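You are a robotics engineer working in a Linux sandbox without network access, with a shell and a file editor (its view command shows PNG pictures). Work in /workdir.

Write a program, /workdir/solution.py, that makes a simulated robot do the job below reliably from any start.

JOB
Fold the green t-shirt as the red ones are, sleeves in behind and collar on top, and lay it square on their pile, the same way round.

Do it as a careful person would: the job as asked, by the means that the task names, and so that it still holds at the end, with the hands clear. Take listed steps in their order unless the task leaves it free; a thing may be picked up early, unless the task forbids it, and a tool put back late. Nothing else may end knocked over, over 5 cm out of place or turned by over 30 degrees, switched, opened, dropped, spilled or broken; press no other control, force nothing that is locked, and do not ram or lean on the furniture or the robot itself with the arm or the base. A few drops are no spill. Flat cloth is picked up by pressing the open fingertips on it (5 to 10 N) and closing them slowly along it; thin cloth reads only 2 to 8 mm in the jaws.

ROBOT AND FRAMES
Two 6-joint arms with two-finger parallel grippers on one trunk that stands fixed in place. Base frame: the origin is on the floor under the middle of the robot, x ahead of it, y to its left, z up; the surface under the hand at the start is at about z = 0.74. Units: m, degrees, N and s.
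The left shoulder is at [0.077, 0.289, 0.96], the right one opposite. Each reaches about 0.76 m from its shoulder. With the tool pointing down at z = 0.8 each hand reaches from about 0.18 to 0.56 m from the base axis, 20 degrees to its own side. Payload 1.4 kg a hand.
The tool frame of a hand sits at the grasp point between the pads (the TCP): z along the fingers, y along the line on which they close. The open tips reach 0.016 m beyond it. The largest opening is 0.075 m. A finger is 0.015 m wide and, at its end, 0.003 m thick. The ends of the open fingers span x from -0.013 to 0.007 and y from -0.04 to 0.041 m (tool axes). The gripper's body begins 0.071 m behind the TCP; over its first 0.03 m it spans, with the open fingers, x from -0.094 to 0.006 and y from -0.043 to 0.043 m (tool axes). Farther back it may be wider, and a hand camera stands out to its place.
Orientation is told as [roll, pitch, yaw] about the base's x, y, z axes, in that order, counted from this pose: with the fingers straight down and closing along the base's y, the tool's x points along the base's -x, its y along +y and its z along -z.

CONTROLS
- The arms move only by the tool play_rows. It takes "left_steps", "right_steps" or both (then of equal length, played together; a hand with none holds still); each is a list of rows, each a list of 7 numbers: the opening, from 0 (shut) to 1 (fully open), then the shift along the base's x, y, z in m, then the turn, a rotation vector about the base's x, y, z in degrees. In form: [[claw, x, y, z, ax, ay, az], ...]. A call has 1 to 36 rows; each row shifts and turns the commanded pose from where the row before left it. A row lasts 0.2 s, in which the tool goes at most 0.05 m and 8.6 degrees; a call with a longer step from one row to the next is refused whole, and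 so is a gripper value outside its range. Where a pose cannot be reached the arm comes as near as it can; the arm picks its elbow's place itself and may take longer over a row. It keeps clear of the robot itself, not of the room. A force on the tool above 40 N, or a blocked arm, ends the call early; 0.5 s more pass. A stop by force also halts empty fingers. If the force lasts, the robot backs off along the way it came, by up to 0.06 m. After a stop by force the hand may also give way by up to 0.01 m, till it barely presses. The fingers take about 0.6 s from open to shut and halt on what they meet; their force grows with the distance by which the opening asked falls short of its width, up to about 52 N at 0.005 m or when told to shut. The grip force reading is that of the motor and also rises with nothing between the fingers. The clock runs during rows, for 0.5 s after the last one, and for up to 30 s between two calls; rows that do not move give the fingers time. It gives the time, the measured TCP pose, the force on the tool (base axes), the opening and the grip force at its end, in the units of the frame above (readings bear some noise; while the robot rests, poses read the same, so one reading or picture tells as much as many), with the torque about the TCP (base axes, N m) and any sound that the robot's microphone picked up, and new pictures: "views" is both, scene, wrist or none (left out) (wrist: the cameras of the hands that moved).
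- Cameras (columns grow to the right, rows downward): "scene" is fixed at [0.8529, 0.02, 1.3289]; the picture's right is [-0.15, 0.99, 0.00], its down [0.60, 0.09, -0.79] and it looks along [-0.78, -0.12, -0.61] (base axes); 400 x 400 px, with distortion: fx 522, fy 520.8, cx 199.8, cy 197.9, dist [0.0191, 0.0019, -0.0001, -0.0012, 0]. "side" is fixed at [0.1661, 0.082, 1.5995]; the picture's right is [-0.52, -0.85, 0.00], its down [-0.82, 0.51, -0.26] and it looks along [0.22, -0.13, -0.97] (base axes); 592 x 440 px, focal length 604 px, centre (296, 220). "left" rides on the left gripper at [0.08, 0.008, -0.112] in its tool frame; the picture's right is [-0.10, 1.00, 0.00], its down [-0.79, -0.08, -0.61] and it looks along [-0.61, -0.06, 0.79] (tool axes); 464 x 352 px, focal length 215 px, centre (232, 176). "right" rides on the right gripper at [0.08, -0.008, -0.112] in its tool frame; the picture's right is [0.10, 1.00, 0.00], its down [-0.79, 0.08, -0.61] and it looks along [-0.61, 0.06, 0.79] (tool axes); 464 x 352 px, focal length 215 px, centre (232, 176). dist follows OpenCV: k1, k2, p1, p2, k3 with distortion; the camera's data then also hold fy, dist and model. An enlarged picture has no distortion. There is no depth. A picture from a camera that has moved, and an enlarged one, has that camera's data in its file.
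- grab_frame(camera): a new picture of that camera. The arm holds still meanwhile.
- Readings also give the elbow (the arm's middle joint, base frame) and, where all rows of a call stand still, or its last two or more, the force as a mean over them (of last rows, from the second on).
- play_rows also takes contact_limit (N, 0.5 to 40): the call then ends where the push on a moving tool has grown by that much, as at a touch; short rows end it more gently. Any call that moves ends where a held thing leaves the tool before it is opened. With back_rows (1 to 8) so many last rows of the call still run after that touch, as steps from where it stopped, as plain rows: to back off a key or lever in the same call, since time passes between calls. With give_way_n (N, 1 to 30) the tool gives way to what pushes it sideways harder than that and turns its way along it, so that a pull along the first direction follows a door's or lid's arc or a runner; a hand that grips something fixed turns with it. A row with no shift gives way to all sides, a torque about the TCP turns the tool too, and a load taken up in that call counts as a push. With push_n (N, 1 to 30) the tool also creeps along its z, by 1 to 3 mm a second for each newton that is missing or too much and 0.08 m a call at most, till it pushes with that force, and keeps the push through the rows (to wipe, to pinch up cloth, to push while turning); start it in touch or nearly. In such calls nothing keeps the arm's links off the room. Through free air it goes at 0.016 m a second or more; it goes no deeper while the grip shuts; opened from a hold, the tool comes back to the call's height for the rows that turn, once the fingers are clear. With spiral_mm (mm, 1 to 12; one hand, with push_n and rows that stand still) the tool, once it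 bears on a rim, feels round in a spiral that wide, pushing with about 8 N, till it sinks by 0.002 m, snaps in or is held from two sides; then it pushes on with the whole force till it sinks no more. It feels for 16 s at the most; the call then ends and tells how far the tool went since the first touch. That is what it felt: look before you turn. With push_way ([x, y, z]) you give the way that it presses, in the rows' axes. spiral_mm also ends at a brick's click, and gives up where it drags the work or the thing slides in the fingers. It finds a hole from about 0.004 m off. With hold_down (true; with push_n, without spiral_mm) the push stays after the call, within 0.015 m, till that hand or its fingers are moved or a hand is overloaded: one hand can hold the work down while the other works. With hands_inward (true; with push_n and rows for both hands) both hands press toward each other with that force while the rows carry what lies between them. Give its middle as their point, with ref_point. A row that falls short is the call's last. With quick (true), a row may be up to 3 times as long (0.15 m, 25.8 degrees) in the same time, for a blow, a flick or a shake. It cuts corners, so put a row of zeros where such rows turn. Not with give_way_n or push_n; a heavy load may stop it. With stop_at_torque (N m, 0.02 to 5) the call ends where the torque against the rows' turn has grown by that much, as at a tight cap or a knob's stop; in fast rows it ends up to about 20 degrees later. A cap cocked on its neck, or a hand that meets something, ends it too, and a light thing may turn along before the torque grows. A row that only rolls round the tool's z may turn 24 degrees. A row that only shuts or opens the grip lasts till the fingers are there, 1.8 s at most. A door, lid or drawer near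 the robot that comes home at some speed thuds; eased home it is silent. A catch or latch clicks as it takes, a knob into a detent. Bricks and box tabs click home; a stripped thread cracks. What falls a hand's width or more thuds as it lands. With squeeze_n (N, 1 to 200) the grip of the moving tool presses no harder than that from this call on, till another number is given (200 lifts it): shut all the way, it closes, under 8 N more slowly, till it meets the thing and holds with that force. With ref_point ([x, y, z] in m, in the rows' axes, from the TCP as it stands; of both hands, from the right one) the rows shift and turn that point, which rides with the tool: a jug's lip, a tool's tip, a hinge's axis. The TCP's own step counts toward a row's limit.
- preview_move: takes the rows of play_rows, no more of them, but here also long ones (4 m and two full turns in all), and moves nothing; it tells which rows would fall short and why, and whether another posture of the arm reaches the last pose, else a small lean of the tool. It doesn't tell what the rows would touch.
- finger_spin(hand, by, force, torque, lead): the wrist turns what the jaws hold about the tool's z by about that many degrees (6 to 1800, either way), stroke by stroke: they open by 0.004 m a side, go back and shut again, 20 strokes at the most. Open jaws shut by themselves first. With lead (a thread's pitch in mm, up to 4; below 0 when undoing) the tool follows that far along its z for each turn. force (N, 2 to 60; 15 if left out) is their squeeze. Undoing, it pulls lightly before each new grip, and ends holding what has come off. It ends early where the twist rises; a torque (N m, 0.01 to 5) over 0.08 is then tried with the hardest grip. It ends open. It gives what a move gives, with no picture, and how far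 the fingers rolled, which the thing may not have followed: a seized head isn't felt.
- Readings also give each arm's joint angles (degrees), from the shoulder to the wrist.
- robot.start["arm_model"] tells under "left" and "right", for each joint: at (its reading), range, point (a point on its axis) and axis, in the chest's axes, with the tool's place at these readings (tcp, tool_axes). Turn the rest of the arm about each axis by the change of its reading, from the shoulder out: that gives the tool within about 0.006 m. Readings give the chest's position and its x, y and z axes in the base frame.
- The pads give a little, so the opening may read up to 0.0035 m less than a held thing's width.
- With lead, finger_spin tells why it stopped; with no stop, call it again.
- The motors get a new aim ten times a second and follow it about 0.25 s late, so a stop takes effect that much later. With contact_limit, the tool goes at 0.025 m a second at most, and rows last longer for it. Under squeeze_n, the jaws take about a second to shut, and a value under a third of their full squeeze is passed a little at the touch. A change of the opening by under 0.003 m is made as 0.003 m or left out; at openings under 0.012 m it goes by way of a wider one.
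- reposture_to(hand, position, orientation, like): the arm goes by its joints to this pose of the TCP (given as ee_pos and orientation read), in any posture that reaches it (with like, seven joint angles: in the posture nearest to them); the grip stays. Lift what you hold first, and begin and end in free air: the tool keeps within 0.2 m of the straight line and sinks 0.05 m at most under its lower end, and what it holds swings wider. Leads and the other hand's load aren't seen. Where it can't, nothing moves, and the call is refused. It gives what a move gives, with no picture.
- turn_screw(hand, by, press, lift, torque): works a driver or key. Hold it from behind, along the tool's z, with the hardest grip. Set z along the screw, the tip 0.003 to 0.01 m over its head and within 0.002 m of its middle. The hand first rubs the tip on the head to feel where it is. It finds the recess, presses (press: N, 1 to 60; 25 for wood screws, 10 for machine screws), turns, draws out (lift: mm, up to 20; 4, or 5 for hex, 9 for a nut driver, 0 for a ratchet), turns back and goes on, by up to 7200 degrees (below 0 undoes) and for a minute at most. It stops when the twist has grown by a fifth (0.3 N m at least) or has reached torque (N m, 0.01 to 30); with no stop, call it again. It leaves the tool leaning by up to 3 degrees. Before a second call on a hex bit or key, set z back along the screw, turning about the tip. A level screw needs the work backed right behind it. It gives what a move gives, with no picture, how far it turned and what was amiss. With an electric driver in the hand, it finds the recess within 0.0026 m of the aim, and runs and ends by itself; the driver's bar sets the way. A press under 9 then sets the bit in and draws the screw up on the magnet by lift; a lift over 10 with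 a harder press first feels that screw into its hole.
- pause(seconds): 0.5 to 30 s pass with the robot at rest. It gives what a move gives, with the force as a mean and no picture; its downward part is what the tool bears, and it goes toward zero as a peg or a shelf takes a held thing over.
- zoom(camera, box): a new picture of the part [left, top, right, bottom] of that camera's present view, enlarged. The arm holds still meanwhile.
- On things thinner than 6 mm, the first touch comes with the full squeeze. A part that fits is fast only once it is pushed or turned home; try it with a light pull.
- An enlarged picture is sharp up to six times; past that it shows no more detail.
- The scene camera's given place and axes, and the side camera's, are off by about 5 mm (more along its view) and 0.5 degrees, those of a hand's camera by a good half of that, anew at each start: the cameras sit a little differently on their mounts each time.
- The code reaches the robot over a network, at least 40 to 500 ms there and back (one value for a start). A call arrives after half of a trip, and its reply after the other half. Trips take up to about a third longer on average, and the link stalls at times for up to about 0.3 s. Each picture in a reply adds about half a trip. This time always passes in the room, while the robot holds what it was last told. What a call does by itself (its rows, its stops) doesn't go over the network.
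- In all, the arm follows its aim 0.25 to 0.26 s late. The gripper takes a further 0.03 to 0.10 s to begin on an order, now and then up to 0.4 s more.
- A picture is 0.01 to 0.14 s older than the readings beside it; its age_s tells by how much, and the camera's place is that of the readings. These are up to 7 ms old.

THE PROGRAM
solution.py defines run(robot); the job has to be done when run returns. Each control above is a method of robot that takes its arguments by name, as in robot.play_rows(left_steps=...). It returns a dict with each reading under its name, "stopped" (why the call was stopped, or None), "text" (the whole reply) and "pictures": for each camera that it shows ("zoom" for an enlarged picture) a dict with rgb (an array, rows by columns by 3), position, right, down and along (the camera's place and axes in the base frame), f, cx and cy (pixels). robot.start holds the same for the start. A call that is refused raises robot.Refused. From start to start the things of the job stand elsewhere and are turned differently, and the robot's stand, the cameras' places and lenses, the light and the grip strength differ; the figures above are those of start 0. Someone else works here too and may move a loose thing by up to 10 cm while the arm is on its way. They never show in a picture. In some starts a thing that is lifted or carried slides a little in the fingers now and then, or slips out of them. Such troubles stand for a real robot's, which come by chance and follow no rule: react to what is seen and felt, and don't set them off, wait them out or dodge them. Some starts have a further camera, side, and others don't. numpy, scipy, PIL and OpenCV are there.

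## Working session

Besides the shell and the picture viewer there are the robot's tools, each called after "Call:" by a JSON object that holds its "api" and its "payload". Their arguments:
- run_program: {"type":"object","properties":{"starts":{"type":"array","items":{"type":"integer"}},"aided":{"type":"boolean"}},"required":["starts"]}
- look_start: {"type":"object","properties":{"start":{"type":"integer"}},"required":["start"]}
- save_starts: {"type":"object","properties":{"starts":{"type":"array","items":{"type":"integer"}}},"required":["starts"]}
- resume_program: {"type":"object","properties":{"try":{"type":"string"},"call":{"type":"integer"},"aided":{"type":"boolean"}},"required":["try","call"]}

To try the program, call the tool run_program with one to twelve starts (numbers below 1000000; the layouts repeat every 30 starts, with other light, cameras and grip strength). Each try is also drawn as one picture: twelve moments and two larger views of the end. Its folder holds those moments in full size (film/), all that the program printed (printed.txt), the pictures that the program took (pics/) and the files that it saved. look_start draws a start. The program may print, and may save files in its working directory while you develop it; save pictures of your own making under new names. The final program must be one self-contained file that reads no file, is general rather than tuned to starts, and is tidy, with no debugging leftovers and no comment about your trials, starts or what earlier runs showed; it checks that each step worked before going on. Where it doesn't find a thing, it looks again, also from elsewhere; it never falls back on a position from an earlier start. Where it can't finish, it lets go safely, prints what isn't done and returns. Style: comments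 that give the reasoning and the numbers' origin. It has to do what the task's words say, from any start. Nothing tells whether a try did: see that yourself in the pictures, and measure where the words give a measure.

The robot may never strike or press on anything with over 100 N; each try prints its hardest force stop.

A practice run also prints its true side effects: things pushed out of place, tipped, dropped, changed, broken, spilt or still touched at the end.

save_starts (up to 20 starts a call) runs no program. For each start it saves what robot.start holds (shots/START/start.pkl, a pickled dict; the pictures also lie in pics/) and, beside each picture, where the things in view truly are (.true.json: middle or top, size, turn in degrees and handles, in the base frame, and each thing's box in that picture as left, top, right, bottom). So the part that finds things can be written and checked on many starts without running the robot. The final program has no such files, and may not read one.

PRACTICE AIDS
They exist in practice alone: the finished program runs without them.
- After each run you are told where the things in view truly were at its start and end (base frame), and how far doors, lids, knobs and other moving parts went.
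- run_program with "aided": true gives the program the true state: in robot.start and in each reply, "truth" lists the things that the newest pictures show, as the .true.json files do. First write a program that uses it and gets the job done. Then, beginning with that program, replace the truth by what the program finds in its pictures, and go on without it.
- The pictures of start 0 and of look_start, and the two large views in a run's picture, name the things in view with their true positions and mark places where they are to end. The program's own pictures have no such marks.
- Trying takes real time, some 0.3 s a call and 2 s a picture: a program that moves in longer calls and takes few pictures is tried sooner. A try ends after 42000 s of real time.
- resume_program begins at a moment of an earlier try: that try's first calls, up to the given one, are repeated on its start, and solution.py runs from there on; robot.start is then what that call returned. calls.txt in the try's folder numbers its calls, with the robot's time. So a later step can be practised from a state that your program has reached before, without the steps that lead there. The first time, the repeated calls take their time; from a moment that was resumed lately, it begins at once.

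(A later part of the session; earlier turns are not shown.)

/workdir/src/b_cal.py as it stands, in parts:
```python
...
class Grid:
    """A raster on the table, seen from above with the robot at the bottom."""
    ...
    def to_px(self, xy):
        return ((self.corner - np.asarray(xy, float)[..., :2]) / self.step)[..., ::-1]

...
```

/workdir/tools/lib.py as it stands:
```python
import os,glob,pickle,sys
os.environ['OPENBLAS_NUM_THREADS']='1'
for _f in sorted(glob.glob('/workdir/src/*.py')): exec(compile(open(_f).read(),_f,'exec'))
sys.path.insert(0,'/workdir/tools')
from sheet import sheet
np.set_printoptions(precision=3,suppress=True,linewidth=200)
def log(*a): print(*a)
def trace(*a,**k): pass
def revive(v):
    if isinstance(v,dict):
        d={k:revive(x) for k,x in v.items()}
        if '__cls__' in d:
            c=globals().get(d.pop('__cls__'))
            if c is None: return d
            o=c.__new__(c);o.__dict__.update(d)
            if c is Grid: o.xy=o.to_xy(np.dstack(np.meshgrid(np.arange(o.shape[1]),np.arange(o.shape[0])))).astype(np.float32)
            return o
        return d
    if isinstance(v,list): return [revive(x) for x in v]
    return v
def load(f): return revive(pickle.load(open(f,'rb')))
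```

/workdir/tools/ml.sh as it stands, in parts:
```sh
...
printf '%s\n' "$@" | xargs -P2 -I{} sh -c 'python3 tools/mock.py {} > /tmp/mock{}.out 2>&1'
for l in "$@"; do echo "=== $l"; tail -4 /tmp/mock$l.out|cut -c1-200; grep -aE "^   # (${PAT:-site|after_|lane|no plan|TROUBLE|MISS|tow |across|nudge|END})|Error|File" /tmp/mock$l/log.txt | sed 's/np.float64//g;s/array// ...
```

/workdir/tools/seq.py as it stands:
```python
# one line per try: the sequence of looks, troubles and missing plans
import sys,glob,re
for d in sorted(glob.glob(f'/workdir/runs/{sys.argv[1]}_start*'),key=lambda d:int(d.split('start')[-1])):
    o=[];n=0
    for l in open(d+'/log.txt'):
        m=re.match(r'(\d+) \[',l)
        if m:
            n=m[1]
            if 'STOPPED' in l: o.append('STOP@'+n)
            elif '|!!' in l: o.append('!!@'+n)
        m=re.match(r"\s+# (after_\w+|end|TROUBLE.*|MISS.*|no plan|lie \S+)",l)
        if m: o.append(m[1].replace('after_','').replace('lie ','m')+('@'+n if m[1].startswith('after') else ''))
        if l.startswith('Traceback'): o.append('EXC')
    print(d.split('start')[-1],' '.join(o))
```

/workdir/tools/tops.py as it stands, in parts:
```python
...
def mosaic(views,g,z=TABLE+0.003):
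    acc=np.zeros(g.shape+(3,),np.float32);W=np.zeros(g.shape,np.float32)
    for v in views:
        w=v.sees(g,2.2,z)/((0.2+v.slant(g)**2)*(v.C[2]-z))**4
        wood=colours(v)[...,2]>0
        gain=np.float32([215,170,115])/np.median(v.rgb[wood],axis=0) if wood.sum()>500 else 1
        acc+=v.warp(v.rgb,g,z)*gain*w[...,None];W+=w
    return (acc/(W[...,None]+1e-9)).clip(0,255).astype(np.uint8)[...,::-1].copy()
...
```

Call:
{"api": "run_program", "payload": {"starts": [160,190,136,166,150,153,155,162,151,144,146,148], "aided": true}}

```text
start 160: the program ran to its end; ended at 493 s after 354 calls; force stops 0; side effects: none; picture: runs/028_start160/film.png
truly, at the start (base frame, m): green t-shirt middle [0.399, -0.321, 0.767], its own corners (two of the hem, then the upper outer ends) [[0.48, -0.29, 0.742], [0.44, -0.301, 0.742], [0.364, -0.383, 0.741], [0.447, -0.257, 0.751]], the middle of its top edge [0.488, -0.292, 0.743], 24% lying open; folded red t-shirt middle [0.126, -0.595, 0.771], turned -134.0 degrees; folded red t-shirt middle [0.136, -0.599, 0.75], turned -136.0 degrees
truly, at the end (base frame, m): green t-shirt middle [0.469, -0.197, 0.743], its own corners (two of the hem, then the upper outer ends) [[0.573, -0.172, 0.75], [0.536, -0.454, 0.743], [0.689, -0.197, 0.749], [0.301, -0.066, 0.653]], the middle of its top edge [0.485, -0.041, 0.744], 59% lying open; folded red t-shirt middle [0.126, -0.595, 0.771], turned -134.0 degrees; folded red t-shirt middle [0.136, -0.599, 0.75], turned -136.0 degrees
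Not done: the green shirt isn't folded and on the pile.

start 190: the program ran to its end; ended at 477 s after 400 calls; force stops 0; side effects: none; picture: runs/028_start190/film.png
truly, at the start (base frame, m): green t-shirt middle [0.399, -0.321, 0.767], its own corners (two of the hem, then the upper outer ends) [[0.48, -0.29, 0.742], [0.44, -0.301, 0.742], [0.364, -0.383, 0.741], [0.447, -0.257, 0.751]], the middle of its top edge [0.488, -0.292, 0.743], 24% lying open; folded red t-shirt middle [0.126, -0.595, 0.771], turned -134.0 degrees; folded red t-shirt middle [0.136, -0.599, 0.75], turned -136.0 degrees
truly, at the end (base frame, m): green t-shirt middle [0.541, -0.292, 0.753], its own corners (two of the hem, then the upper outer ends) [[0.515, -0.434, 0.748], [0.502, -0.258, 0.741], [0.616, -0.057, 0.749], [0.539, -0.344, 0.741]], the middle of its top edge [0.472, -0.22, 0.746], 36% lying open; folded red t-shirt middle [0.126, -0.595, 0.771], turned -134.0 degrees; folded red t-shirt middle [0.136, -0.599, 0.75], turned -136.0 degrees
Not done: the green shirt isn't folded and on the pile. In the end, the shirt's other end can't be taken.

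start 136: the program ran to its end; ended at 494 s after 402 calls; force stops 0; side effects: none; picture: runs/028_start136/film.png
truly, at the start (base frame, m): green t-shirt middle [0.461, 0.22, 0.767], its own corners (two of the hem, then the upper outer ends) [[0.394, 0.276, 0.742], [0.424, 0.246, 0.742], [0.533, 0.22, 0.741], [0.382, 0.23, 0.751]], the middle of its top edge [0.393, 0.284, 0.743], 24% lying open
truly, at the end (base frame, m): green t-shirt middle [0.472, 0.292, 0.75], its own corners (two of the hem, then the upper outer ends) [[0.289, 0.264, 0.743], [0.323, 0.379, 0.754], [0.609, 0.273, 0.773], [0.501, 0.246, 0.747]], the middle of its top edge [0.578, 0.224, 0.742], 63% lying open
Not done: the green shirt isn't folded and on the pile.

start 166: the program ran to its end; ended at 503 s after 443 calls; force stops 0; side effects: none; picture: runs/028_start166/film.png
truly, at the start (base frame, m): green t-shirt middle [0.461, 0.22, 0.767], its own corners (two of the hem, then the upper outer ends) [[0.394, 0.276, 0.742], [0.424, 0.246, 0.742], [0.533, 0.22, 0.741], [0.382, 0.23, 0.751]], the middle of its top edge [0.393, 0.284, 0.743], 24% lying open
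truly, at the end (base frame, m): green t-shirt middle [0.462, 0.18, 0.755], its own corners (two of the hem, then the upper outer ends) [[0.466, 0.308, 0.747], [0.593, 0.256, 0.758], [0.491, 0.139, 0.756], [0.513, 0.161, 0.753]], the middle of its top edge [0.47, 0.172, 0.776], 30% lying open
Not done: the green shirt isn't folded and on the pile.

start 150: the program ran to its end; ended at 262 s after 246 calls; force stops 0; side effects: none; picture: runs/028_start150/film.png
truly, at the start (base frame, m): green t-shirt middle [0.445, 0.033, 0.767], its own corners (two of the hem, then the upper outer ends) [[0.434, 0.119, 0.742], [0.435, 0.077, 0.742], [0.497, -0.016, 0.741], [0.393, 0.094, 0.751]], the middle of its top edge [0.438, 0.127, 0.743], 24% lying open; folded red t-shirt middle [0.41, -0.431, 0.771], turned -89.0 degrees; folded red t-shirt middle [0.42, -0.427, 0.75], turned -91.0 degrees
truly, at the end (base frame, m): green t-shirt middle [0.39, -0.438, 0.794], its own corners (two of the hem, then the upper outer ends) [[0.492, -0.366, 0.805], [0.48, -0.457, 0.795], [0.412, -0.385, 0.79], [0.374, -0.483, 0.801]], the middle of its top edge [0.469, -0.438, 0.79], 29% lying open; folded red t-shirt middle [0.41, -0.431, 0.771], turned -89.0 degrees; folded red t-shirt middle [0.42, -0.427, 0.75], turned -91.0 degrees

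start 153: the program ran to its end; ended at 274 s after 256 calls; force stops 0; side effects: none; picture: runs/028_start153/film.png
truly, at the start (base frame, m): green t-shirt middle [0.383, -0.029, 0.767], its own corners (two of the hem, then the upper outer ends) [[0.382, 0.058, 0.742], [0.378, 0.016, 0.742], [0.428, -0.084, 0.741], [0.339, 0.038, 0.751]], the middle of its top edge [0.387, 0.064, 0.743], 24% lying open
truly, at the end (base frame, m): green t-shirt middle [0.389, -0.439, 0.792], its own corners (two of the hem, then the upper outer ends) [[0.489, -0.402, 0.806], [0.493, -0.478, 0.801], [0.402, -0.371, 0.792], [0.377, -0.488, 0.795]], the middle of its top edge [0.482, -0.452, 0.791], 29% lying open; folded red t-shirt middle [0.41, -0.431, 0.771], turned -89.0 degrees

start 155: the program ran to its end; ended at 239 s after 226 calls; force stops 0; side effects: none; picture: runs/028_start155/film.png
truly, at the start (base frame, m): green t-shirt middle [0.418, -0.192, 0.767], its own corners (two of the hem, then the upper outer ends) [[0.427, -0.106, 0.742], [0.419, -0.147, 0.742], [0.457, -0.252, 0.741], [0.382, -0.121, 0.751]], the middle of its top edge [0.433, -0.1, 0.743], 24% lying open; folded red t-shirt middle [0.36, -0.581, 0.771], turned -89.0 degrees; folded red t-shirt middle [0.37, -0.577, 0.75], turned -91.0 degrees
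truly, at the end (base frame, m): green t-shirt middle [0.339, -0.573, 0.793], its own corners (two of the hem, then the upper outer ends) [[0.46, -0.525, 0.79], [0.464, -0.626, 0.794], [0.307, -0.549, 0.786], [0.346, -0.627, 0.795]], the middle of its top edge [0.431, -0.582, 0.787], 29% lying open; folded red t-shirt middle [0.37, -0.577, 0.75], turned -91.0 degrees

start 162: the program ran to its end; ended at 278 s after 216 calls; force stops 0; side effects: none; picture: runs/028_start162/film.png
truly, at the start (base frame, m): green t-shirt middle [0.387, 0.017, 0.767], its own corners (two of the hem, then the upper outer ends) [[0.424, 0.096, 0.742], [0.403, 0.06, 0.742], [0.405, -0.052, 0.741], [0.376, 0.097, 0.751]], the middle of its top edge [0.431, 0.1, 0.743], 24% lying open; folded red t-shirt middle [0.41, -0.431, 0.771], turned -89.0 degrees; folded red t-shirt middle [0.42, -0.427, 0.75], turned -91.0 degrees
truly, at the end (base frame, m): green t-shirt middle [0.39, -0.436, 0.793], its own corners (two of the hem, then the upper outer ends) [[0.511, -0.384, 0.796], [0.507, -0.484, 0.793], [0.38, -0.38, 0.793], [0.39, -0.5, 0.797]], the middle of its top edge [0.484, -0.437, 0.787], 29% lying open

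start 151: the program ran to its end; ended at 427 s after 374 calls; force stops 0; side effects: none; picture: runs/028_start151/film.png
truly, at the start (base frame, m): green t-shirt middle [0.377, -0.067, 0.767], its own corners (two of the hem, then the upper outer ends) [[0.355, 0.018, 0.742], [0.362, -0.024, 0.742], [0.434, -0.11, 0.741], [0.318, -0.012, 0.751]], the middle of its top edge [0.359, 0.025, 0.743], 24% lying open; folded red t-shirt middle [0.36, -0.481, 0.771], turned -89.0 degrees; folded red t-shirt middle [0.37, -0.477, 0.75], turned -91.0 degrees
truly, at the end (base frame, m): green t-shirt middle [0.338, -0.485, 0.792], its own corners (two of the hem, then the upper outer ends) [[0.449, -0.441, 0.787], [0.47, -0.544, 0.788], [0.309, -0.472, 0.786], [0.339, -0.529, 0.802]], the middle of its top edge [0.421, -0.498, 0.787], 32% lying open

start 144: the program ran to its end; ended at 228 s after 215 calls; force stops 0; side effects: none; picture: runs/028_start144/film.png
truly, at the start (base frame, m): green t-shirt middle [0.44, -0.041, 0.767], its own corners (two of the hem, then the upper outer ends) [[0.439, 0.046, 0.742], [0.435, 0.004, 0.742], [0.485, -0.096, 0.741], [0.396, 0.026, 0.751]], the middle of its top edge [0.444, 0.052, 0.743], 24% lying open; folded red t-shirt middle [0.41, -0.431, 0.771], turned -89.0 degrees; folded red t-shirt middle [0.42, -0.427, 0.75], turned -91.0 degrees
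truly, at the end (base frame, m): green t-shirt middle [0.381, -0.433, 0.793], its own corners (two of the hem, then the upper outer ends) [[0.517, -0.395, 0.795], [0.511, -0.485, 0.8], [0.328, -0.383, 0.791], [0.373, -0.49, 0.795]], the middle of its top edge [0.459, -0.437, 0.791], 31% lying open; folded red t-shirt middle [0.41, -0.431, 0.771], turned -89.0 degrees

start 146: the program ran to its end; ended at 240 s after 209 calls; force stops 0; side effects: none; picture: runs/028_start146/film.png
truly, at the start (base frame, m): green t-shirt middle [0.386, -0.125, 0.767], its own corners (two of the hem, then the upper outer ends) [[0.402, -0.039, 0.742], [0.391, -0.08, 0.742], [0.421, -0.188, 0.741], [0.356, -0.051, 0.751]], the middle of its top edge [0.408, -0.034, 0.743], 24% lying open; folded red t-shirt middle [0.36, -0.531, 0.771], turned -89.0 degrees; folded red t-shirt middle [0.37, -0.527, 0.75], turned -91.0 degrees
truly, at the end (base frame, m): green t-shirt middle [0.344, -0.529, 0.793], its own corners (two of the hem, then the upper outer ends) [[0.462, -0.504, 0.791], [0.474, -0.607, 0.795], [0.334, -0.476, 0.791], [0.356, -0.58, 0.791]], the middle of its top edge [0.431, -0.542, 0.787], 30% lying open

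start 148: the program ran to its end; ended at 477 s after 336 calls; force stops 0; side effects: none; picture: runs/028_start148/film.png
truly, at the start (base frame, m): green t-shirt middle [0.362, -0.212, 0.767], its own corners (two of the hem, then the upper outer ends) [[0.397, -0.132, 0.742], [0.376, -0.169, 0.742], [0.38, -0.28, 0.741], [0.349, -0.132, 0.751]], the middle of its top edge [0.404, -0.128, 0.743], 24% lying open
truly, at the end (base frame, m): green t-shirt middle [0.364, -0.032, 0.745], its own corners (two of the hem, then the upper outer ends) [[0.575, -0.182, 0.742], [0.555, 0.12, 0.746], [0.288, 0.215, 0.746], [0.286, -0.279, 0.752]], the middle of its top edge [0.354, -0.033, 0.746], 71% lying open
Not done: the green shirt isn't folded and on the pile.
```

```bash
cd /workdir; python3 tools/seq.py 028; for s in 150 153 155 162 151 144 146 148 136 166; do echo "== $s"; grep -aE "# (lies|fault|nudge|box|END)" runs/028_start$s/log.txt | sed 's/np.float64//g;s/array//g' | cut -c1-190; done
```

```text
136 start@88 m0.29 spread@125 m0.64 hem@146 m0.88 side@161 m1.22 over@177 m0.84 no plan no plan strip@192 strip@206 no plan no plan half@223 no plan across@237 pile@251 nudge@260 m0.37 MISS the fingers missed the cloth nudge@268 m0.37 MISS the fingers missed the cloth nudge@276 m0.37 MISS the fingers missed the cloth nudge@284 m0.36 MISS the fingers missed the cloth nudge@292 m0.37 MISS the fingers missed the cloth nudge@300 m0.36 MISS the fingers missed the cloth nudge@308 m0.36 MISS the fingers missed the cloth nudge@316 m0.37 spread@347 m0.49 no plan no plan spread@384 m0.46 !!@396
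144 start@88 m0.27 spread@115 m0.69 hem@130 m1.38 side@145 m1.25 over@161 m0.86 strip@178 half@195 pile@215
146 start@88 m0.29 spread@114 m0.67 hem@129 m1.32 side@144 m0.99 over@160 m0.85 strip@177 half@194 pile@209
148 start@88 m0.28 spread@114 m0.26 spread@142 m0.72 no plan no plan no plan spread@168 m0.81 hem@185 m1.35 side@206 m1.17 over@222 m0.87 strip@239 half@256 pile@277 pile@287 no plan m0.42 spread@320 m0.86 no plan no plan
150 start@88 m0.3 spread@115 m0.46 side@130 m0.73 side@145 m0.65 side@160 m1.07 side@175 m0.72 over@191 m0.74 strip@208 half@225 pile@246
151 start@89 m0.28 spread@116 m0.73 no plan no plan hem@131 m1.19 side@146 m1.15 over@162 m0.85 strip@179 half@196 pile@214 m0.38 spread@241 m0.7 no plan no plan sleeves@258 m0.8 hem@273 m1.25 no plan no plan side@288 m1.36 side@304 m1.03 over@322 m0.88 strip@339 half@356 pile@374
153 start@88 m0.28 spread@114 m0.68 hem@129 m1.36 side@144 m1.07 side@159 m0.97 over@175 m0.58 side@191 m0.96 over@207 m0.86 strip@224 half@242 pile@256
155 start@88 m0.3 spread@120 m0.68 hem@135 m1.26 side@156 m1.0 over@173 m0.88 strip@191 half@208 pile@226
160 start@88 m0.28 spread@116 m0.81 sleeves@136 m0.74 no plan spread@160 m0.75 no plan no plan no plan spread@187 m0.71 no plan spread@216 m0.61 no plan no plan sleeves@238 m0.76 no plan TROUBLE the shirt's other end can't be taken !!@250 spread@257 m0.29 spread@286 m0.37 no plan no plan spread@310 m0.66 sleeves@331 m0.77 no plan !!@352
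162 start@88 m0.28 spread@115 m0.7 hem@133 m1.22 side@149 m0.88 over@164 m0.89 strip@181 no plan no plan half@198 pile@216
166 start@88 m0.28 spread@121 m0.69 hem@141 m0.85 side@161 m0.99 over@176 m0.61 no plan no plan strip@190 m0.42 no plan spread@222 m0.88 sleeves@242 m0.87 no plan MISS the cloth isn't where it was seen spread@288 m0.39 spread@321 m0.81 sleeves@341 m0.82 hem@361 m0.89 side@381 m0.86 over@396 m0.83 no plan no plan strip@410 no plan no plan no plan half@427 no plan !!@441
190 start@92 m0.28 spread@119 m0.74 no plan no plan no plan TROUBLE the shirt's other end can't be taken !!@131 spread@138 m0.4 no plan spread@167 m0.72 side@187 m0.86 over@205 m0.61 no plan no plan no plan strip@219 no plan no plan no plan no plan m0.45 no plan spread@253 m0.71 sleeves@270 m0.75 hem@285 m0.64 side@300 m0.79 over@314 m0.45 hem@328 m0.56 no plan no plan TROUBLE the shirt's other end can't be taken !!@340 spread@347 m0.46 MISS the cloth isn't where it was seen spread@355 m0.46 TROUBLE the shirt's other end can't be taken !!@367 spread@374 m0.28 MISS the cloth isn't where it was seen spread@382 m0.28 TROUBLE the shirt's other end can't be taken !!@394
== 150
   # box [0.351 0.014] -87.4 [0.408 0.179] out 0.01 in 0.011 creases 8.2
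   # box [0.345 0.111] 90.5 [0.206 0.18 ] out 0.005 in 0.011 creases 10.7
   # box [ 0.408 -0.436] 3.4 [0.214 0.189] out 0.004 in 0.011 creases 4.3
   # lies [ 0.002 -0.002] 1.5 [0.215 0.189] askew 0.011 out 0.003 fill 1.0 chest [-0.049 -0.027] creases 0.0
   # fault None
   # END None
== 153
   # box [0.346 0.025] -86.2 [0.421 0.181] out 0.009 in 0.013 creases 4.5
   # box [0.338 0.127] 94.4 [0.206 0.187] out 0.003 in 0.015 creases 24.6
   # box [ 0.401 -0.433] 0.0 [0.206 0.189] out 0.003 in 0.014 creases 2.5
   # lies [-0.001 -0.005] -1.2 [0.207 0.189] askew 0.018 out 0.003 fill 1.0 chest [-0.044 -0.023] creases 0.0
   # fault None
   # END None
== 155
   # box [0.347 0.006] -89.2 [0.419 0.179] out 0.011 in 0.012 creases 2.7
   # box [0.345 0.108] 91.4 [0.21  0.186] out 0.006 in 0.01 creases 20.8
   # box [ 0.361 -0.572] 3.9 [0.213 0.186] out 0.006 in 0.008 creases 5.9
   # lies [0.003 0.004] 1.9 [0.214 0.186] askew 0.012 out 0.006 fill 1.02 chest [-0.058 -0.016] creases 0.0
   # fault None
   # END None
== 162
   # box [0.348 0.032] -88.3 [0.422 0.179] out 0.008 in 0.012 creases 2.5
   # box [0.349 0.14 ] 95.3 [0.201 0.188] out 0.006 in 0.008 creases 12.9
   # box [ 0.401 -0.424] 0.9 [0.204 0.194] out 0.005 in 0.007 creases 1.1
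   # lies [-0.002 -0.003] 0.9 [0.207 0.194] askew 0.019 out 0.005 fill 1.01 chest [-0.047 -0.014] creases 0.0
   # fault None
   # END None
== 151
   # box [ 0.352 -0.009] -87.2 [0.413 0.178] out 0.008 in 0.013 creases 3.0
   # box [0.346 0.091] 91.0 [0.216 0.189] out 0.005 in 0.01 creases 18.2
   # box [ 0.353 -0.491] -3.2 [0.219 0.186] out 0.006 in 0.008 creases 8.8
   # lies [ 0.004 -0.007] -3.2 [0.222 0.186] askew 0.012 out 0.006 fill 1.01 chest [-0.07 -0.01] creases 4.9
   # fault isn't smooth
   # box [ 0.353 -0.002] -87.5 [0.414 0.185] out 0.008 in 0.014 creases 8.2
   # box [0.345 0.095] 89.8 [0.213 0.194] out 0.008 in 0.006 creases 14.0
   # box [ 0.357 -0.485] 3.1 [0.222 0.193] out 0.004 in 0.005 creases 5.8
   # lies [ 0.007 -0.003] 1.3 [0.223 0.193] askew 0.008 out 0.004 fill 1.02 chest [-0.07  -0.016] creases 1.2
   # fault None
   # END None
== 144
   # box [0.355 0.028] -88.7 [0.418 0.181] out 0.01 in 0.015 creases 1.8
   # box [0.35  0.125] 92.3 [0.211 0.188] out 0.006 in 0.008 creases 15.4
   # box [ 0.411 -0.434] 4.0 [0.22  0.189] out 0.007 in 0.009 creases 1.3
   # lies [ 0.001 -0.003] 2.8 [0.222 0.189] askew 0.011 out 0.007 fill 1.01 chest [-0.068 -0.014] creases 1.0
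   # fault None
   # END None
== 146
   # box [0.352 0.01 ] -85.6 [0.417 0.184] out 0.013 in 0.011 creases 1.6
   # box [0.344 0.108] 92.4 [0.207 0.19 ] out 0.006 in 0.009 creases 22.5
   # box [ 0.365 -0.526] 1.5 [0.211 0.193] out 0.007 in 0.009 creases 1.3
   # lies [0.007 0.001] 0.4 [0.213 0.193] askew 0.012 out 0.007 fill 1.01 chest [-0.058 -0.018] creases 0.4
   # fault None
   # END None
== 148
   # box [ 0.359 -0.029] -88.5 [0.422 0.189] out 0.008 in 0.015 creases 9.1
   # box [0.355 0.073] 90.6 [0.216 0.19 ] out 0.008 in 0.007 creases 16.3
   # box [ 0.416 -0.687] -0.6 [0.234 0.208] out 0.007 in 0.01 creases 2.3
   # END isn't folded and on the pile
== 136
   # box [0.419 0.239] -82.1 [0.408 0.189] out 0.021 in 0.014 creases 4.8
   # box [0.416 0.241] -79.6 [0.415 0.185] out 0.012 in 0.018 creases 4.4
   # box [0.397 0.334] 101.0 [0.211 0.186] out 0.003 in 0.006 creases 14.3
   # box [0.472 0.204] 73.8 [0.223 0.19 ] out 0.003 in 0.007 creases 24.7
   # box [ 0.704 -0.095] 56.2 [0.225 0.188] out 0.004 in 0.011 creases 0.3
   # lies [-0.014  0.009] 9.5 [0.229 0.188] askew 0.036 out 0.004 fill 0.99 chest [-0.073 -0.014] creases 0.1
   # fault isn't square on the pile
   # nudge [-0.102 -0.074] [-0.016 -0.004] expect [-0.021  0.01 ] 4.5
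   # box [ 0.696 -0.102] 51.8 [0.227 0.185] out 0.005 in 0.009 creases 0.0
   # lies [-0.025  0.01 ] 5.1 [0.229 0.185] askew 0.038 out 0.005 fill 1.0 chest [-0.077 -0.013] creases 0.0
   # fault isn't square on the pile
   # box [ 0.696 -0.1  ] 52.0 [0.226 0.184] out 0.006 in 0.009 creases 0.1
   # lies [-0.024  0.011] 5.3 [0.229 0.184] askew 0.037 out 0.006 fill 1.0 chest [-0.078 -0.014] creases 0.1
   # fault isn't square on the pile
   # box [ 0.696 -0.101] 51.8 [0.227 0.184] out 0.005 in 0.009 creases 0.2
   # lies [-0.025  0.011] 5.1 [0.229 0.184] askew 0.038 out 0.005 fill 1.0 chest [-0.078 -0.016] creases 0.2
   # fault isn't square on the pile
   # box [ 0.699 -0.098] 49.0 [0.228 0.185] out 0.004 in 0.013 creases 0.2
   # lies [-0.021  0.011] 2.3 [0.229 0.185] askew 0.029 out 0.004 fill 0.99 chest [-0.078 -0.013] creases 0.2
   # fault isn't square on the pile
   # box [ 0.7   -0.092] 49.0 [0.226 0.19 ] out 0.005 in 0.011 creases 0.2
   # lies [-0.016  0.014] 2.3 [0.227 0.19 ] askew 0.026 out 0.005 fill 1.0 chest [-0.08  -0.017] creases 0.2
   # fault isn't square on the pile
   # box [ 0.699 -0.097] 49.1 [0.227 0.186] out 0.004 in 0.013 creases 0.2
   # lies [-0.021  0.011] 2.5 [0.229 0.186] askew 0.029 out 0.004 fill 1.0 chest [-0.079 -0.013] creases 0.2
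   # fault isn't square on the pile
   # box [ 0.7   -0.098] 49.0 [0.228 0.186] out 0.003 in 0.013 creases 0.2
   # lies [-0.021  0.01 ] 2.3 [0.23  0.186] askew 0.029 out 0.003 fill 0.99 chest [-0.079 -0.013] creases 0.2
   # fault isn't square on the pile
   # END isn't folded and on the pile
== 166
   # box [0.395 0.246] -80.6 [0.386 0.179] out 0.02 in 0.016 creases 14.1
   # box [0.398 0.244] -80.7 [0.408 0.184] out 0.012 in 0.017 creases 9.1
   # box [0.385 0.355] 102.9 [0.196 0.202] out 0.011 in 0.011 creases 13.4
   # END isn't folded and on the pile
```

```bash
cd /workdir; cat tools/ends.py; cat tools/first.py; cat tools/tops.py; cat /tmp/w1.py
```

```text
# usage: ends.py RUN cols width start... : last view on the pile of each try, with the pile's outline
exec(open('/workdir/tools/tops.py').read().split("if __name__")[0])
ims=[];names=[]
for s in sys.argv[4:]:
    s,_,k=s.partition(':')
    fs=sorted(glob.glob(f'/workdir/runs/{sys.argv[1]}_start{s}/tr_*_after_pile.pkl')+glob.glob(f'/workdir/runs/{sys.argv[1]}_start{s}/tr_*_after_nudge.pkl'))
    if not fs: continue
    f=fs[int(k or -1)];d=load(f);c=d['lines'][0][:4].mean(0);g=Grid(c,(0.15,0.135),0.0006)
    im=mosaic(d['views'],g,d['z']);im=np.clip((im/255.)**0.75*270,0,255).astype(np.uint8)
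    for p in d['lines'][0][:4]: cv2.drawMarker(im,tuple(np.round(g.to_px(p)).astype(int).tolist()),(0,255,255),0,12,1)
    ims.append(im);names.append(f.split('start')[1].replace('tr_','').replace('after_','')[:-4])
sheet(ims,'/workdir/v/a.png',int(sys.argv[2]),int(sys.argv[3]),names)
# usage: first.py RUN width tags(comma; tag or tag:index) start... : one column per start
exec(open('/workdir/tools/tops.py').read().split("if __name__")[0])
ims=[];names=[];starts=sys.argv[4:]
for tag in sys.argv[3].split(','):
    tag,_,k=tag.partition(':');k=int(k or 0)
    for s in starts:
        fs=sorted(glob.glob(f'/workdir/runs/{sys.argv[1]}_start{s}/tr_*_after_{tag}.pkl'))
        half={'half':(0.15,0.15),'pile':(0.16,0.15),'nudge':(0.16,0.15),'strip':(0.13,0.24)}.get(tag,(0.25,0.27))
        if -len(fs)<=k<len(fs): im=draw(fs[k],None,half,0.0012);names.append(fs[k].split('start')[1].replace('tr_','').replace('after_','')[:-4])
        else: im=np.zeros((int(half[0]*2/0.0012),int(half[1]*2/0.0012),3),np.uint8);names.append('')
        w=int(sys.argv[2]);im=cv2.resize(im,(w,int(w*half[0]/half[1])),interpolation=cv2.INTER_AREA)
        cv2.putText(im,names[-1],(2,12),0,0.42,(0,0,0),3);cv2.putText(im,names[-1],(2,12),0,0.42,(255,255,255),1);ims.append(im)
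n=len(starts)
cv2.imwrite('/workdir/v/a.png',np.vstack([np.hstack(ims[k:k+n]) for k in range(0,len(ims),n)]))
# usage: tops.py out cols width glob...  : top-view mosaics of trace files with outline and truth
exec(open('/workdir/tools/lib.py').read())
def mosaic(views,g,z=TABLE+0.003):
    acc=np.zeros(g.shape+(3,),np.float32);W=np.zeros(g.shape,np.float32)
    for v in views:
        w=v.sees(g,2.2,z)/((0.2+v.slant(g)**2)*(v.C[2]-z))**4
        wood=colours(v)[...,2]>0
        gain=np.float32([215,170,115])/np.median(v.rgb[wood],axis=0) if wood.sum()>500 else 1
        acc+=v.warp(v.rgb,g,z)*gain*w[...,None];W+=w
    return (acc/(W[...,None]+1e-9)).clip(0,255).astype(np.uint8)[...,::-1].copy()
def draw(f,centre=None,half=(0.3,0.36),step=0.0018):
    d=load(f);views=d['views']
    o=d.get('outline')
    if centre is None: centre=(o.max(0)+o.min(0))/2 if o is not None and len(o) else (0.42,0)
    g=Grid(centre,half,step);im=mosaic(views,g,d.get('z',TABLE+0.003));P=lambda p:tuple(np.round(g.to_px(p)).astype(int).tolist())
    for x in np.arange(0,1,0.1):
        for y in np.arange(-1,1,0.1): cv2.circle(im,P([x,y]),2 if abs(y)<1e-6 and abs(x-.4)<1e-6 else 1,(60,60,60),-1)
    if o is not None and len(o): cv2.polylines(im,[np.round(g.to_px(o)).astype(np.int32)],True,(255,255,0),1)
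    t=d.get('truth')
    if t:
        for k,p in enumerate(t['own_corners']): cv2.circle(im,P(p),4,(0,0,255) if k<2 else (255,0,0),2)
        cv2.circle(im,P(t['neck']),4,(255,0,255),2)
    for h,p in d.get('tips',{}).items():
        if p[2]<0.95: cv2.drawMarker(im,P(p),(0,255,255),0,10,2)
    for poly in d.get('lines',[]): cv2.polylines(im,[np.round(g.to_px(poly)).astype(np.int32)],False,(0,255,255),1)
    for p in d.get('marks',[]): cv2.drawMarker(im,P(p),(255,255,255),1,8,1)
    return im
if __name__=='__main__':
    fs=[f for a in sys.argv[4:] for f in sorted(glob.glob(a))]
    sheet([draw(f) for f in fs],sys.argv[1],int(sys.argv[2]),int(sys.argv[3]),[f.split('start')[1].replace('tr_','')[:-4] for f in fs])
exec(open('/workdir/tools/why.py').read())
run_=sys.argv[1]
for a in sys.argv[2:]:
    s,calls=a.split(':')
    J=explain(job(f'/workdir/runs/{run_}_start{s}'))
    for c in calls.split(','):
        f=glob.glob(f'/workdir/runs/{run_}_start{s}/tr_{int(c):03d}_after_*.pkl')[0];top=load_top(J,f);last=f.split('after_')[1][:-4]
        J.history=['start',last];lie=find_lies(top)[0]
        print('==',s,c,last,round(lie.merit,2),round(lie.yaw),'print',round(lie.print_shows(),4),'hem',[lie.hem_corner(k) for k in (1,-1)],'sl',[lie.sleeve_tip(k) for k in (1,-1)])
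        for n in os.environ.get('ST','turn_over,lay_by_side,lay_by_hem').split(','):
            r=tryit(getattr(J,n),lie);print('  ',n,r)
            if r: break
```

```bash
cd /workdir; python3 tools/ends.py 028 5 380 150 153 155 162 151:0 151 144 146 148:0 136; grep -av "^ *T \|^ *R " runs/028_start148/log.txt | awk '/^25[6-9] |^2[6-9][0-9] /{p=1} /^300 /{p=0} p' | cut -c1-230 | sed 's/np.float64//g;s/array//g' | head -70
```

```text
256 [0.0|3814] grab_frame
   # after_half 2 0.0424
   # box [0.355 0.073] 90.6 [0.216 0.19 ] out 0.008 in 0.007 creases 16.3
257 [353.2|3818] play_rows r6:[ 0.432 -0.555  1.204] F[-8.7, 3.7, -9.1] w0.0302
258 [0.0|3819] grab_frame
259 [0.0|3820] grab_frame
260 [355.9|3823] play_rows r4:[ 0.386 -0.719  1.141] F[-3.3, 1.2, -2.5] w0.0302
261 [0.0|3824] grab_frame
262 [0.0|3826] grab_frame
   # pile {'centre': ([ 0.405, -0.677]), 'yaw': 1.5074163675308228, 'size': ([0.209, 0.179])}
   # tow [-2, 0, 2, 4, 7, 10] -2 24 0.63
263 [360.2|3835] play_rows l11:[0.245 0.456 1.039] F[1.6, 1.9, 2.8] w0.0299 r11:[ 0.423 -0.013  0.842] F[-9.1, -7.1, -0.8] w0.045
264 [0.0|3836] grab_frame
265 [0.0|3838] grab_frame
   # hover {'right': (([0.002, 0.004]), (0.06407638629292634))} {'right': ([ 0.003, -0.003, -0.005])}
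266 [365.0|3897] play_rows r15:[ 0.427 -0.011  0.764] F[2.3, 2.6, 10.5] w0.0078
   # pinched {'right': (([ 0.43 , -0.016,  0.75 ]), ([ 0.431, -0.022]), 1, 0.0, 0.0078)}
267 [373.1|4018] play_rows r36:[ 0.481 -0.647  0.851] F[9.8, -9.2, 0.6] w0.0073
268 [376.0|4068] play_rows r10:[ 0.301 -0.775  0.82 ] F[4.0, -5.1, 0.6] w0.0073
269 [0.0|4074] grab_frame
270 [0.0|4085] grab_frame
271 [379.2|4123] play_rows r7:[ 0.284 -0.784  0.93 ] F[-4.8, 10.5, -2.1] w0.0455
272 [381.2|4125] play_rows r5:[ 0.374 -0.625  1.204] F[1.7, -4.7, 5.9] w0.0304
273 [0.0|4126] grab_frame
274 [0.0|4127] grab_frame
275 [383.9|4129] play_rows r4:[ 0.265 -0.734  1.016] F[-5.5, 11.4, -6.6] w0.0304
276 [0.0|4130] grab_frame
277 [0.0|4131] grab_frame
   # pile {'centre': ([ 0.405, -0.677]), 'yaw': 1.5074163675308228, 'size': ([0.209, 0.179])}
   # after_pile
278 [388.0|4140] play_rows l10:[0.391 0.076 1.115] F[-2.7, 4.4, -2.9] w0.0299 r10:[ 0.367 -0.255  1.238] F[-0.3, -1.0, 0.6] w0.0304
279 [0.0|4141] grab_frame
280 [0.0|4142] grab_frame
281 [0.0|4143] grab_frame
282 [0.0|4144] grab_frame
283 [392.3|4147] play_rows r7:[ 0.368 -0.712  1.171] F[-1.3, 2.1, -1.4] w0.0304
284 [0.0|4148] grab_frame
285 [0.0|4148] grab_frame
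286 [0.0|4150] grab_frame
287 [0.0|4150] grab_frame
   # after_pile 4 0.0499
   # box [ 0.416 -0.687] -0.6 [0.234 0.208] out 0.007 in 0.01 creases 2.3
288 [395.8|4154] play_rows r2:[ 0.377 -0.624  1.208] F[-3.2, 8.0, -7.9] w0.0304
289 [0.0|4155] grab_frame
290 [0.0|4157] grab_frame
291 [398.6|4160] play_rows r4:[ 0.265 -0.736  1.016] F[3.1, -9.9, 4.2] w0.0304
292 [0.0|4161] grab_frame
293 [0.0|4163] grab_frame
   # pile {'centre': ([ 0.405, -0.677]), 'yaw': 1.5074163675308228, 'size': ([0.209, 0.179])}
   # tow [64, 68, 72, 76, 79, 85] 64 90 0.64
   # tow [64, 68, 72, 76, 79, 85] 68 90 0.63
   # tow [64, 68, 72, 76, 79, 85] 72 90 0.6
   # tow [64, 68, 72, 76, 79, 85] 76 90 0.6
   # tow [64, 68, 72, 76, 79, 85] 79 90 0.59
   # tow [64, 68, 72, 76, 79, 85] 85 90 0.58
   # no plan [ 0.311 -0.77 ]
   # lie 0.42 -3 0.05
294 [403.1|4171] play_rows l11:[0.245 0.453 1.038] F[3.9, 3.2, 4.4] w0.0299 r11:[ 0.503 -0.624  0.88 ] F[0.4, -0.4, 0.9] w0.0304
295 [0.0|4172] grab_frame
296 [0.0|4173] grab_frame
   # hover {'right': (([0.02 , 0.024]), (0.027379030572103114))} {'right': ([ 0.001,  0.003, -0.   ])}
297 [407.9|4219] play_rows r15:[ 0.506 -0.611  0.793] F[4.5, -0.9, 6.3] w0.0029
   # pinched {'right': (([ 0.517, -0.594,  0.778]), ([ 0.518, -0.604]), 35, 25.0, 0.0029)}
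298 [414.0|4302] play_rows r26:[0.493 0.067 1.274] F[-3.1, -4.0, -4.1] w0.0026
299 [417.4|4341] play_rows r13:[ 0.3   -0.303  0.852] F[5.2, 1.8, -1.4] w0.0026
```

View /workdir/v/a.png

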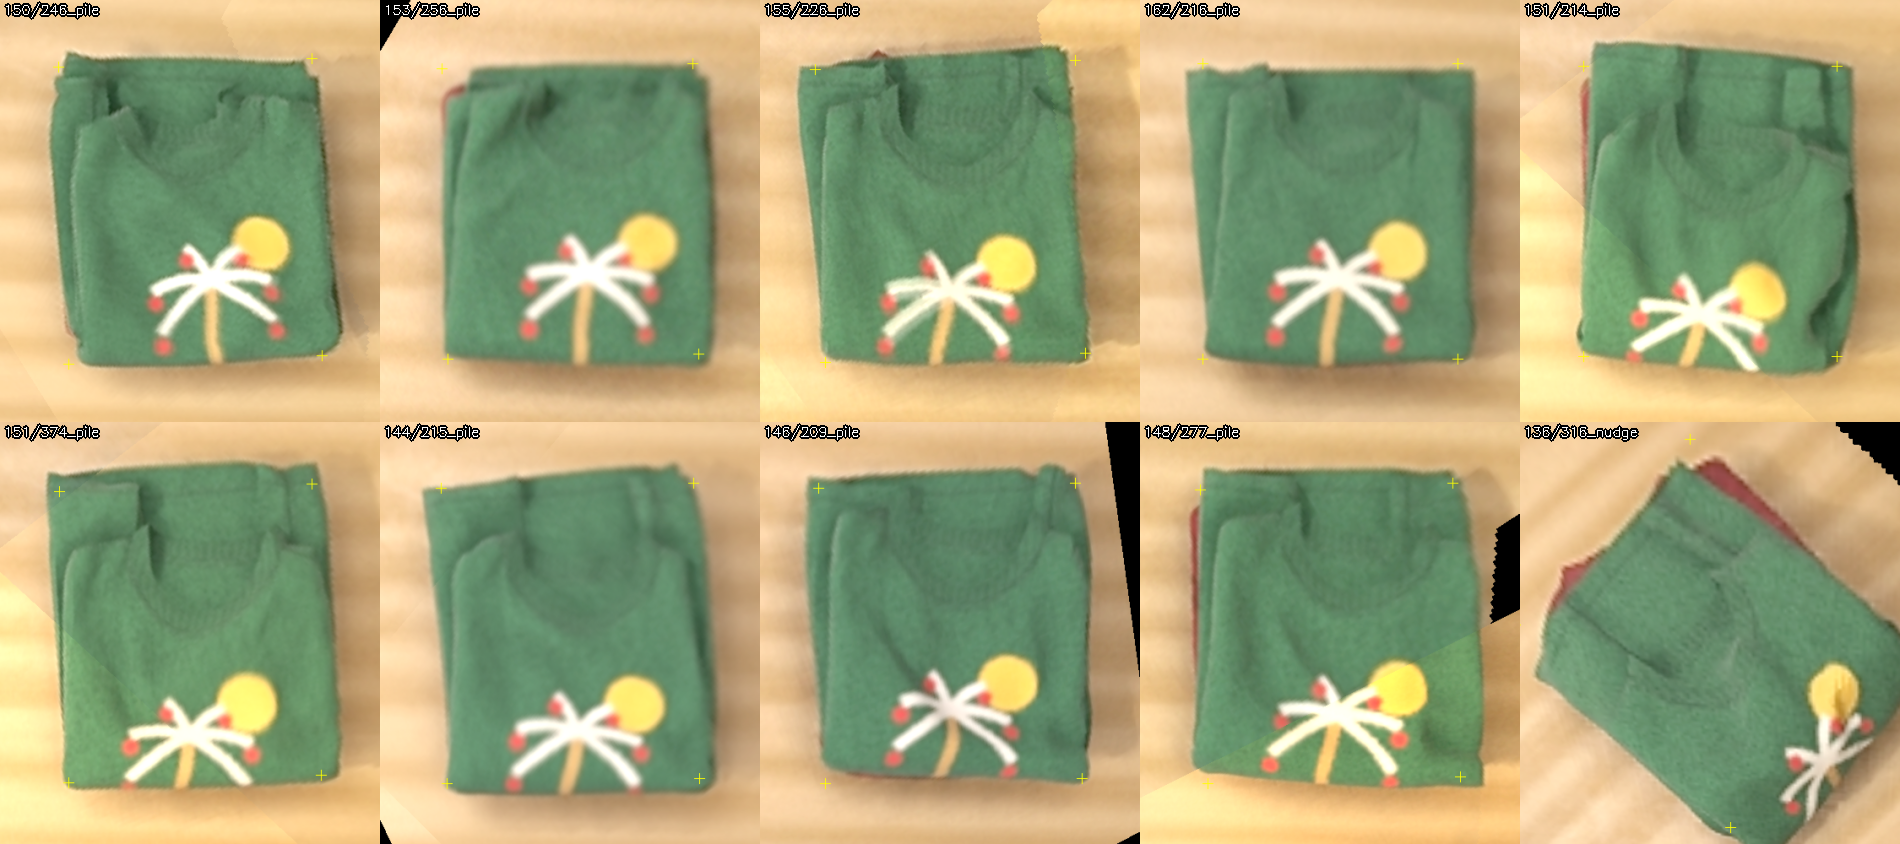

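```bash
cd /workdir; ls; ls old; grep -n "takes up\|corner \* \[-1" old/src_*/f_job.py | cut -c1-260; for r in 024 025 026 027 028; do for d in runs/${r}_start*; do grep -aE "# lies" $d/log.txt | head -1 | sed "s/np.float64//g;s/^/${d#runs/}/" | cut -c1-150; done; done
```

```text
data
exp
old
pics
runs
shots
solution.py
src
start0
tools
v
calib.py
kin.py
src_010
src_012
src_015
src_017
src_018
src_019
src_020
src_021
src_023
src_024
src_024b
src_026
src_026b
src_027
src_028
xlib.py
old/src_018/f_job.py:291:            ends = {hand: strip.world(corner * [-1, 1] + [OPT["over"], 0]) for hand, corner in zip(HANDS, pair)}
old/src_019/f_job.py:302:            ends = {hand: strip.world(corner * [-1, 1] + [OPT["over"], 0]) for hand, corner in zip(HANDS, pair)}
old/src_020/f_job.py:330:            ends = {hand: at(strip.world(corner * [-1, 1] + [OPT["over"], 0]), TABLE + OPT["drop"]) for hand, corner in zip(HANDS, pair)}
old/src_021/f_job.py:344:            ends = {hand: at(strip.world(corner * [-1, 1] + [OPT["over"], 0]), TABLE + OPT["drop"]) for hand, corner in zip(HANDS, pair)}
old/src_023/f_job.py:352:            # The hands can't turn over with the cloth, which so runs on ahead of them in a bend that takes up 9 cm.
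old/src_023/f_job.py:353:            ends = {hand: at(strip.world(corner * [-1, 1] + [0.09, 0]), TABLE + 0.045) for hand, corner in zip(HANDS, pair)}
old/src_024/f_job.py:361:            # The hands can't turn over with the cloth, which so runs on ahead of them in a bend that takes up 9 cm.
old/src_024/f_job.py:362:            ends = {hand: at(strip.world(corner * [-1, 1] + [0.093, 0]), TABLE + 0.045) for hand, corner in zip(HANDS, pair)}
old/src_024b/f_job.py:361:            # The hands can't turn over with the cloth, which so runs on ahead of them in a bend that takes up 9 cm.
old/src_024b/f_job.py:362:            ends = {hand: at(strip.world(corner * [-1, 1] + [0.093, 0]), TABLE + 0.045) for hand, corner in zip(HANDS, pair)}
old/src_026/f_job.py:364:            # The hands can't turn over with the cloth, which so runs on ahead of them in a bend that takes up 9 cm.
old/src_026/f_job.py:366:            ends = {hand: at(strip.world(corner * [-1, 1] + [0.093, -0.006]), TABLE + 0.045) for hand, corner in zip(HANDS, pair)}
old/src_026b/f_job.py:364:            # The hands can't turn over with the cloth, which so runs on ahead of them in a bend that takes up 9 cm.
old/src_026b/f_job.py:366:            ends = {hand: at(strip.world(corner * [-1, 1] + [0.093, -0.006]), TABLE + 0.045) for hand, corner in zip(HANDS, pair)}
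old/src_027/f_job.py:450:            # The hands can't turn over with the cloth, which so runs on ahead of them in a bend that takes up 9 cm.
old/src_027/f_job.py:453:                                at(strip.world(corner * [-1, 1] + [0.093, -0.006]), TABLE + 0.045)) for hand, corner in zip(HANDS, pair)}
old/src_028/f_job.py:461:            # The hands can't turn over with the cloth, which so runs on ahead of them in a bend that takes up 10 cm.
old/src_028/f_job.py:464:                                at(strip.world(corner * [-1, 1] + [0.099, -0.006]), TABLE + 0.045)) for hand, corner in zip(HANDS, pair)}
024_start101   # lies [0.003 0.004] 1.2 [0.21  0.194] askew 0.014 out 0.01 fill 1.02 chest [-0.051 -0.005] creases 0.0
024_start103   # lies [-0.001  0.002] -0.7 [0.213 0.203] askew 0.011 out 0.005 fill 0.99 chest [-0.051  0.002] creases 1.1
024_start104   # lies [0.001 0.003] 3.2 [0.223 0.2  ] askew 0.014 out 0.007 fill 0.98 chest [-0.066 -0.018] creases 0.0
024_start109   # lies [-0.003 -0.002] 0.4 [0.216 0.191] askew 0.01 out 0.006 fill 1.0 chest [-0.058 -0.012] creases 0.3
024_start112   # lies [-0.002  0.007] 1.4 [0.221 0.2  ] askew 0.015 out 0.012 fill 1.02 chest [-0.068  0.002] creases 0.4
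024_start113   # lies [-0.007  0.011] 3.5 [0.213 0.19 ] askew 0.021 out 0.002 fill 1.01 chest [-0.049 -0.02 ] creases 0.4
024_start117   # lies [-0.006  0.005] 1.3 [0.22  0.189] askew 0.013 out 0.022 fill 1.02 chest [-0.062 -0.015] creases 0.0
024_start90   # lies [-0.011  0.012] 5.9 [0.212 0.184] askew 0.029 out 0.008 fill 1.03 chest [-0.059 -0.01 ] creases 0.0
024_start96   # lies [0.004 0.012] -1.0 [0.209 0.196] askew 0.017 out 0.007 fill 1.01 chest [-0.047 -0.007] creases 0.0
024_start97   # lies [-0.001  0.015] 4.9 [0.216 0.183] askew 0.028 out 0.012 fill 1.02 chest [-0.062 -0.018] creases 0.0
026_start122   # lies [ 0.012 -0.02 ] -6.4 [0.209 0.182] askew 0.033 out 0.004 fill 1.02 chest [-0.051 -0.02 ] creases 0.3
026_start123   # lies [0.003 0.002] 1.4 [0.215 0.189] askew 0.011 out 0.006 fill 1.02 chest [-0.064 -0.01 ] creases 0.1
026_start124   # lies [ 0.009 -0.018] -9.4 [0.21  0.189] askew 0.033 out 0.004 fill 1.0 chest [-0.06  -0.013] creases 0.3
026_start125   # lies [ 0.01  -0.012] -5.0 [0.221 0.186] askew 0.02 out 0.005 fill 1.0 chest [-0.069 -0.011] creases 0.0
026_start128   # lies [0.005 0.002] 3.1 [0.214 0.192] askew 0.014 out 0.007 fill 1.01 chest [-0.057 -0.019] creases 0.2
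026_start129   # lies [-0.001 -0.009] -6.3 [0.212 0.19 ] askew 0.024 out 0.004 fill 1.01 chest [-0.056 -0.014] creases 0.2
026_start132   # lies [-0.    -0.011] -8.3 [0.205 0.187] askew 0.031 out 0.014 fill 1.02 chest [-0.052  0.004] creases 1.2
026_start135   # lies [ 0.001 -0.007] -0.9 [0.212 0.183] askew 0.013 out 0.003 fill 1.02 chest [-0.052 -0.018] creases 0.0
026_start137   # lies [ 0.011 -0.014] -1.7 [0.212 0.186] askew 0.018 out 0.004 fill 1.02 chest [-0.057 -0.015] creases 0.8
026_start138   # lies [ 0.008 -0.008] -1.7 [0.221 0.19 ] askew 0.01 out 0.007 fill 1.0 chest [-0.064 -0.014] creases 0.0
026_start141   # lies [ 0.    -0.002] 3.9 [0.211 0.191] askew 0.02 out 0.006 fill 1.02 chest [-0.053 -0.014] creases 1.5
026_start149   # lies [ 0.002 -0.018] -5.1 [0.211 0.185] askew 0.026 out 0.003 fill 1.01 chest [-0.049 -0.011] creases 0.3
027_start106   # lies [-0.01  0.  ] 3.2 [0.213 0.209] askew 0.028 out 0.004 fill 0.99 chest [-0.051 -0.012] creases 0.0
027_start147   # lies [-0.001 -0.008] -4.0 [0.22 0.19] askew 0.016 out 0.004 fill 1.01 chest [-0.07  -0.015] creases 0.5
027_start152   # lies [ 0.006 -0.019] -7.6 [0.213 0.188] askew 0.032 out 0.004 fill 1.0 chest [-0.065 -0.014] creases 0.6
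027_start159   # lies [0.004 0.   ] 0.2 [0.216 0.194] askew 0.007 out 0.005 fill 1.0 chest [-0.058 -0.001] creases 3.3
027_start60   # lies [-0.006  0.006] 6.7 [0.204 0.197] askew 0.035 out 0.004 fill 1.0 chest [-0.045 -0.003] creases 2.5
027_start76   # lies [-0.015  0.007] 4.5 [0.209 0.21 ] askew 0.038 out 0.005 fill 0.99 chest [-0.051 -0.006] creases 6.0
028_start136   # lies [-0.014  0.009] 9.5 [0.229 0.188] askew 0.036 out 0.004 fill 0.99 chest [-0.073 -0.014] creases 0.1
028_start144   # lies [ 0.001 -0.003] 2.8 [0.222 0.189] askew 0.011 out 0.007 fill 1.01 chest [-0.068 -0.014] creases 1.0
028_start146   # lies [0.007 0.001] 0.4 [0.213 0.193] askew 0.012 out 0.007 fill 1.01 chest [-0.058 -0.018] creases 0.4
028_start150   # lies [ 0.002 -0.002] 1.5 [0.215 0.189] askew 0.011 out 0.003 fill 1.0 chest [-0.049 -0.027] creases 0.0
028_start151   # lies [ 0.004 -0.007] -3.2 [0.222 0.186] askew 0.012 out 0.006 fill 1.01 chest [-0.07 -0.01] creases 4.9
028_start153   # lies [-0.001 -0.005] -1.2 [0.207 0.189] askew 0.018 out 0.003 fill 1.0 chest [-0.044 -0.023] creases 0.0
028_start155   # lies [0.003 0.004] 1.9 [0.214 0.186] askew 0.012 out 0.006 fill 1.02 chest [-0.058 -0.016] creases 0.0
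028_start162   # lies [-0.002 -0.003] 0.9 [0.207 0.194] askew 0.019 out 0.005 fill 1.01 chest [-0.047 -0.014] creases 0.0grep: runs/025_start112/log.txt: No such file or directory
```

```bash
cd /workdir; python3 tools/ends.py 026 6 320 122 123 124 125 128 129 132:0 135 137 138 141 149; cat > /tmp/red.py <<'EOF'
exec(open('/workdir/tools/tops.py').read().split("if __name__")[0])
ims=[]
for s in (150,153,162):
    f=sorted(glob.glob(f'/workdir/runs/028_start{s}/tr_*_pile.pkl'));f=[x for x in f if 'after' not in x][0]
    d=load(f);c=d['outline'].mean(0);g=Grid(c,(0.15,0.135),0.0006)
    im=mosaic(d['views'],g,d['z']);im=np.clip((im/255.)**0.75*270,0,255).astype(np.uint8)
    for p in d['outline']: cv2.drawMarker(im,tuple(np.round(g.to_px(p)).astype(int).tolist()),(0,255,255),0,12,1)
    ims.append(cv2.resize(im,(320,356),interpolation=cv2.INTER_AREA))
a=cv2.imread('/workdir/v/a.png');row=np.zeros((356,a.shape[1],3),np.uint8);row[:,:960]=np.hstack(ims)
cv2.imwrite('/workdir/v/a.png',np.vstack([a,row]))
EOF
python3 /tmp/red.py
```

```text
(no output)
```

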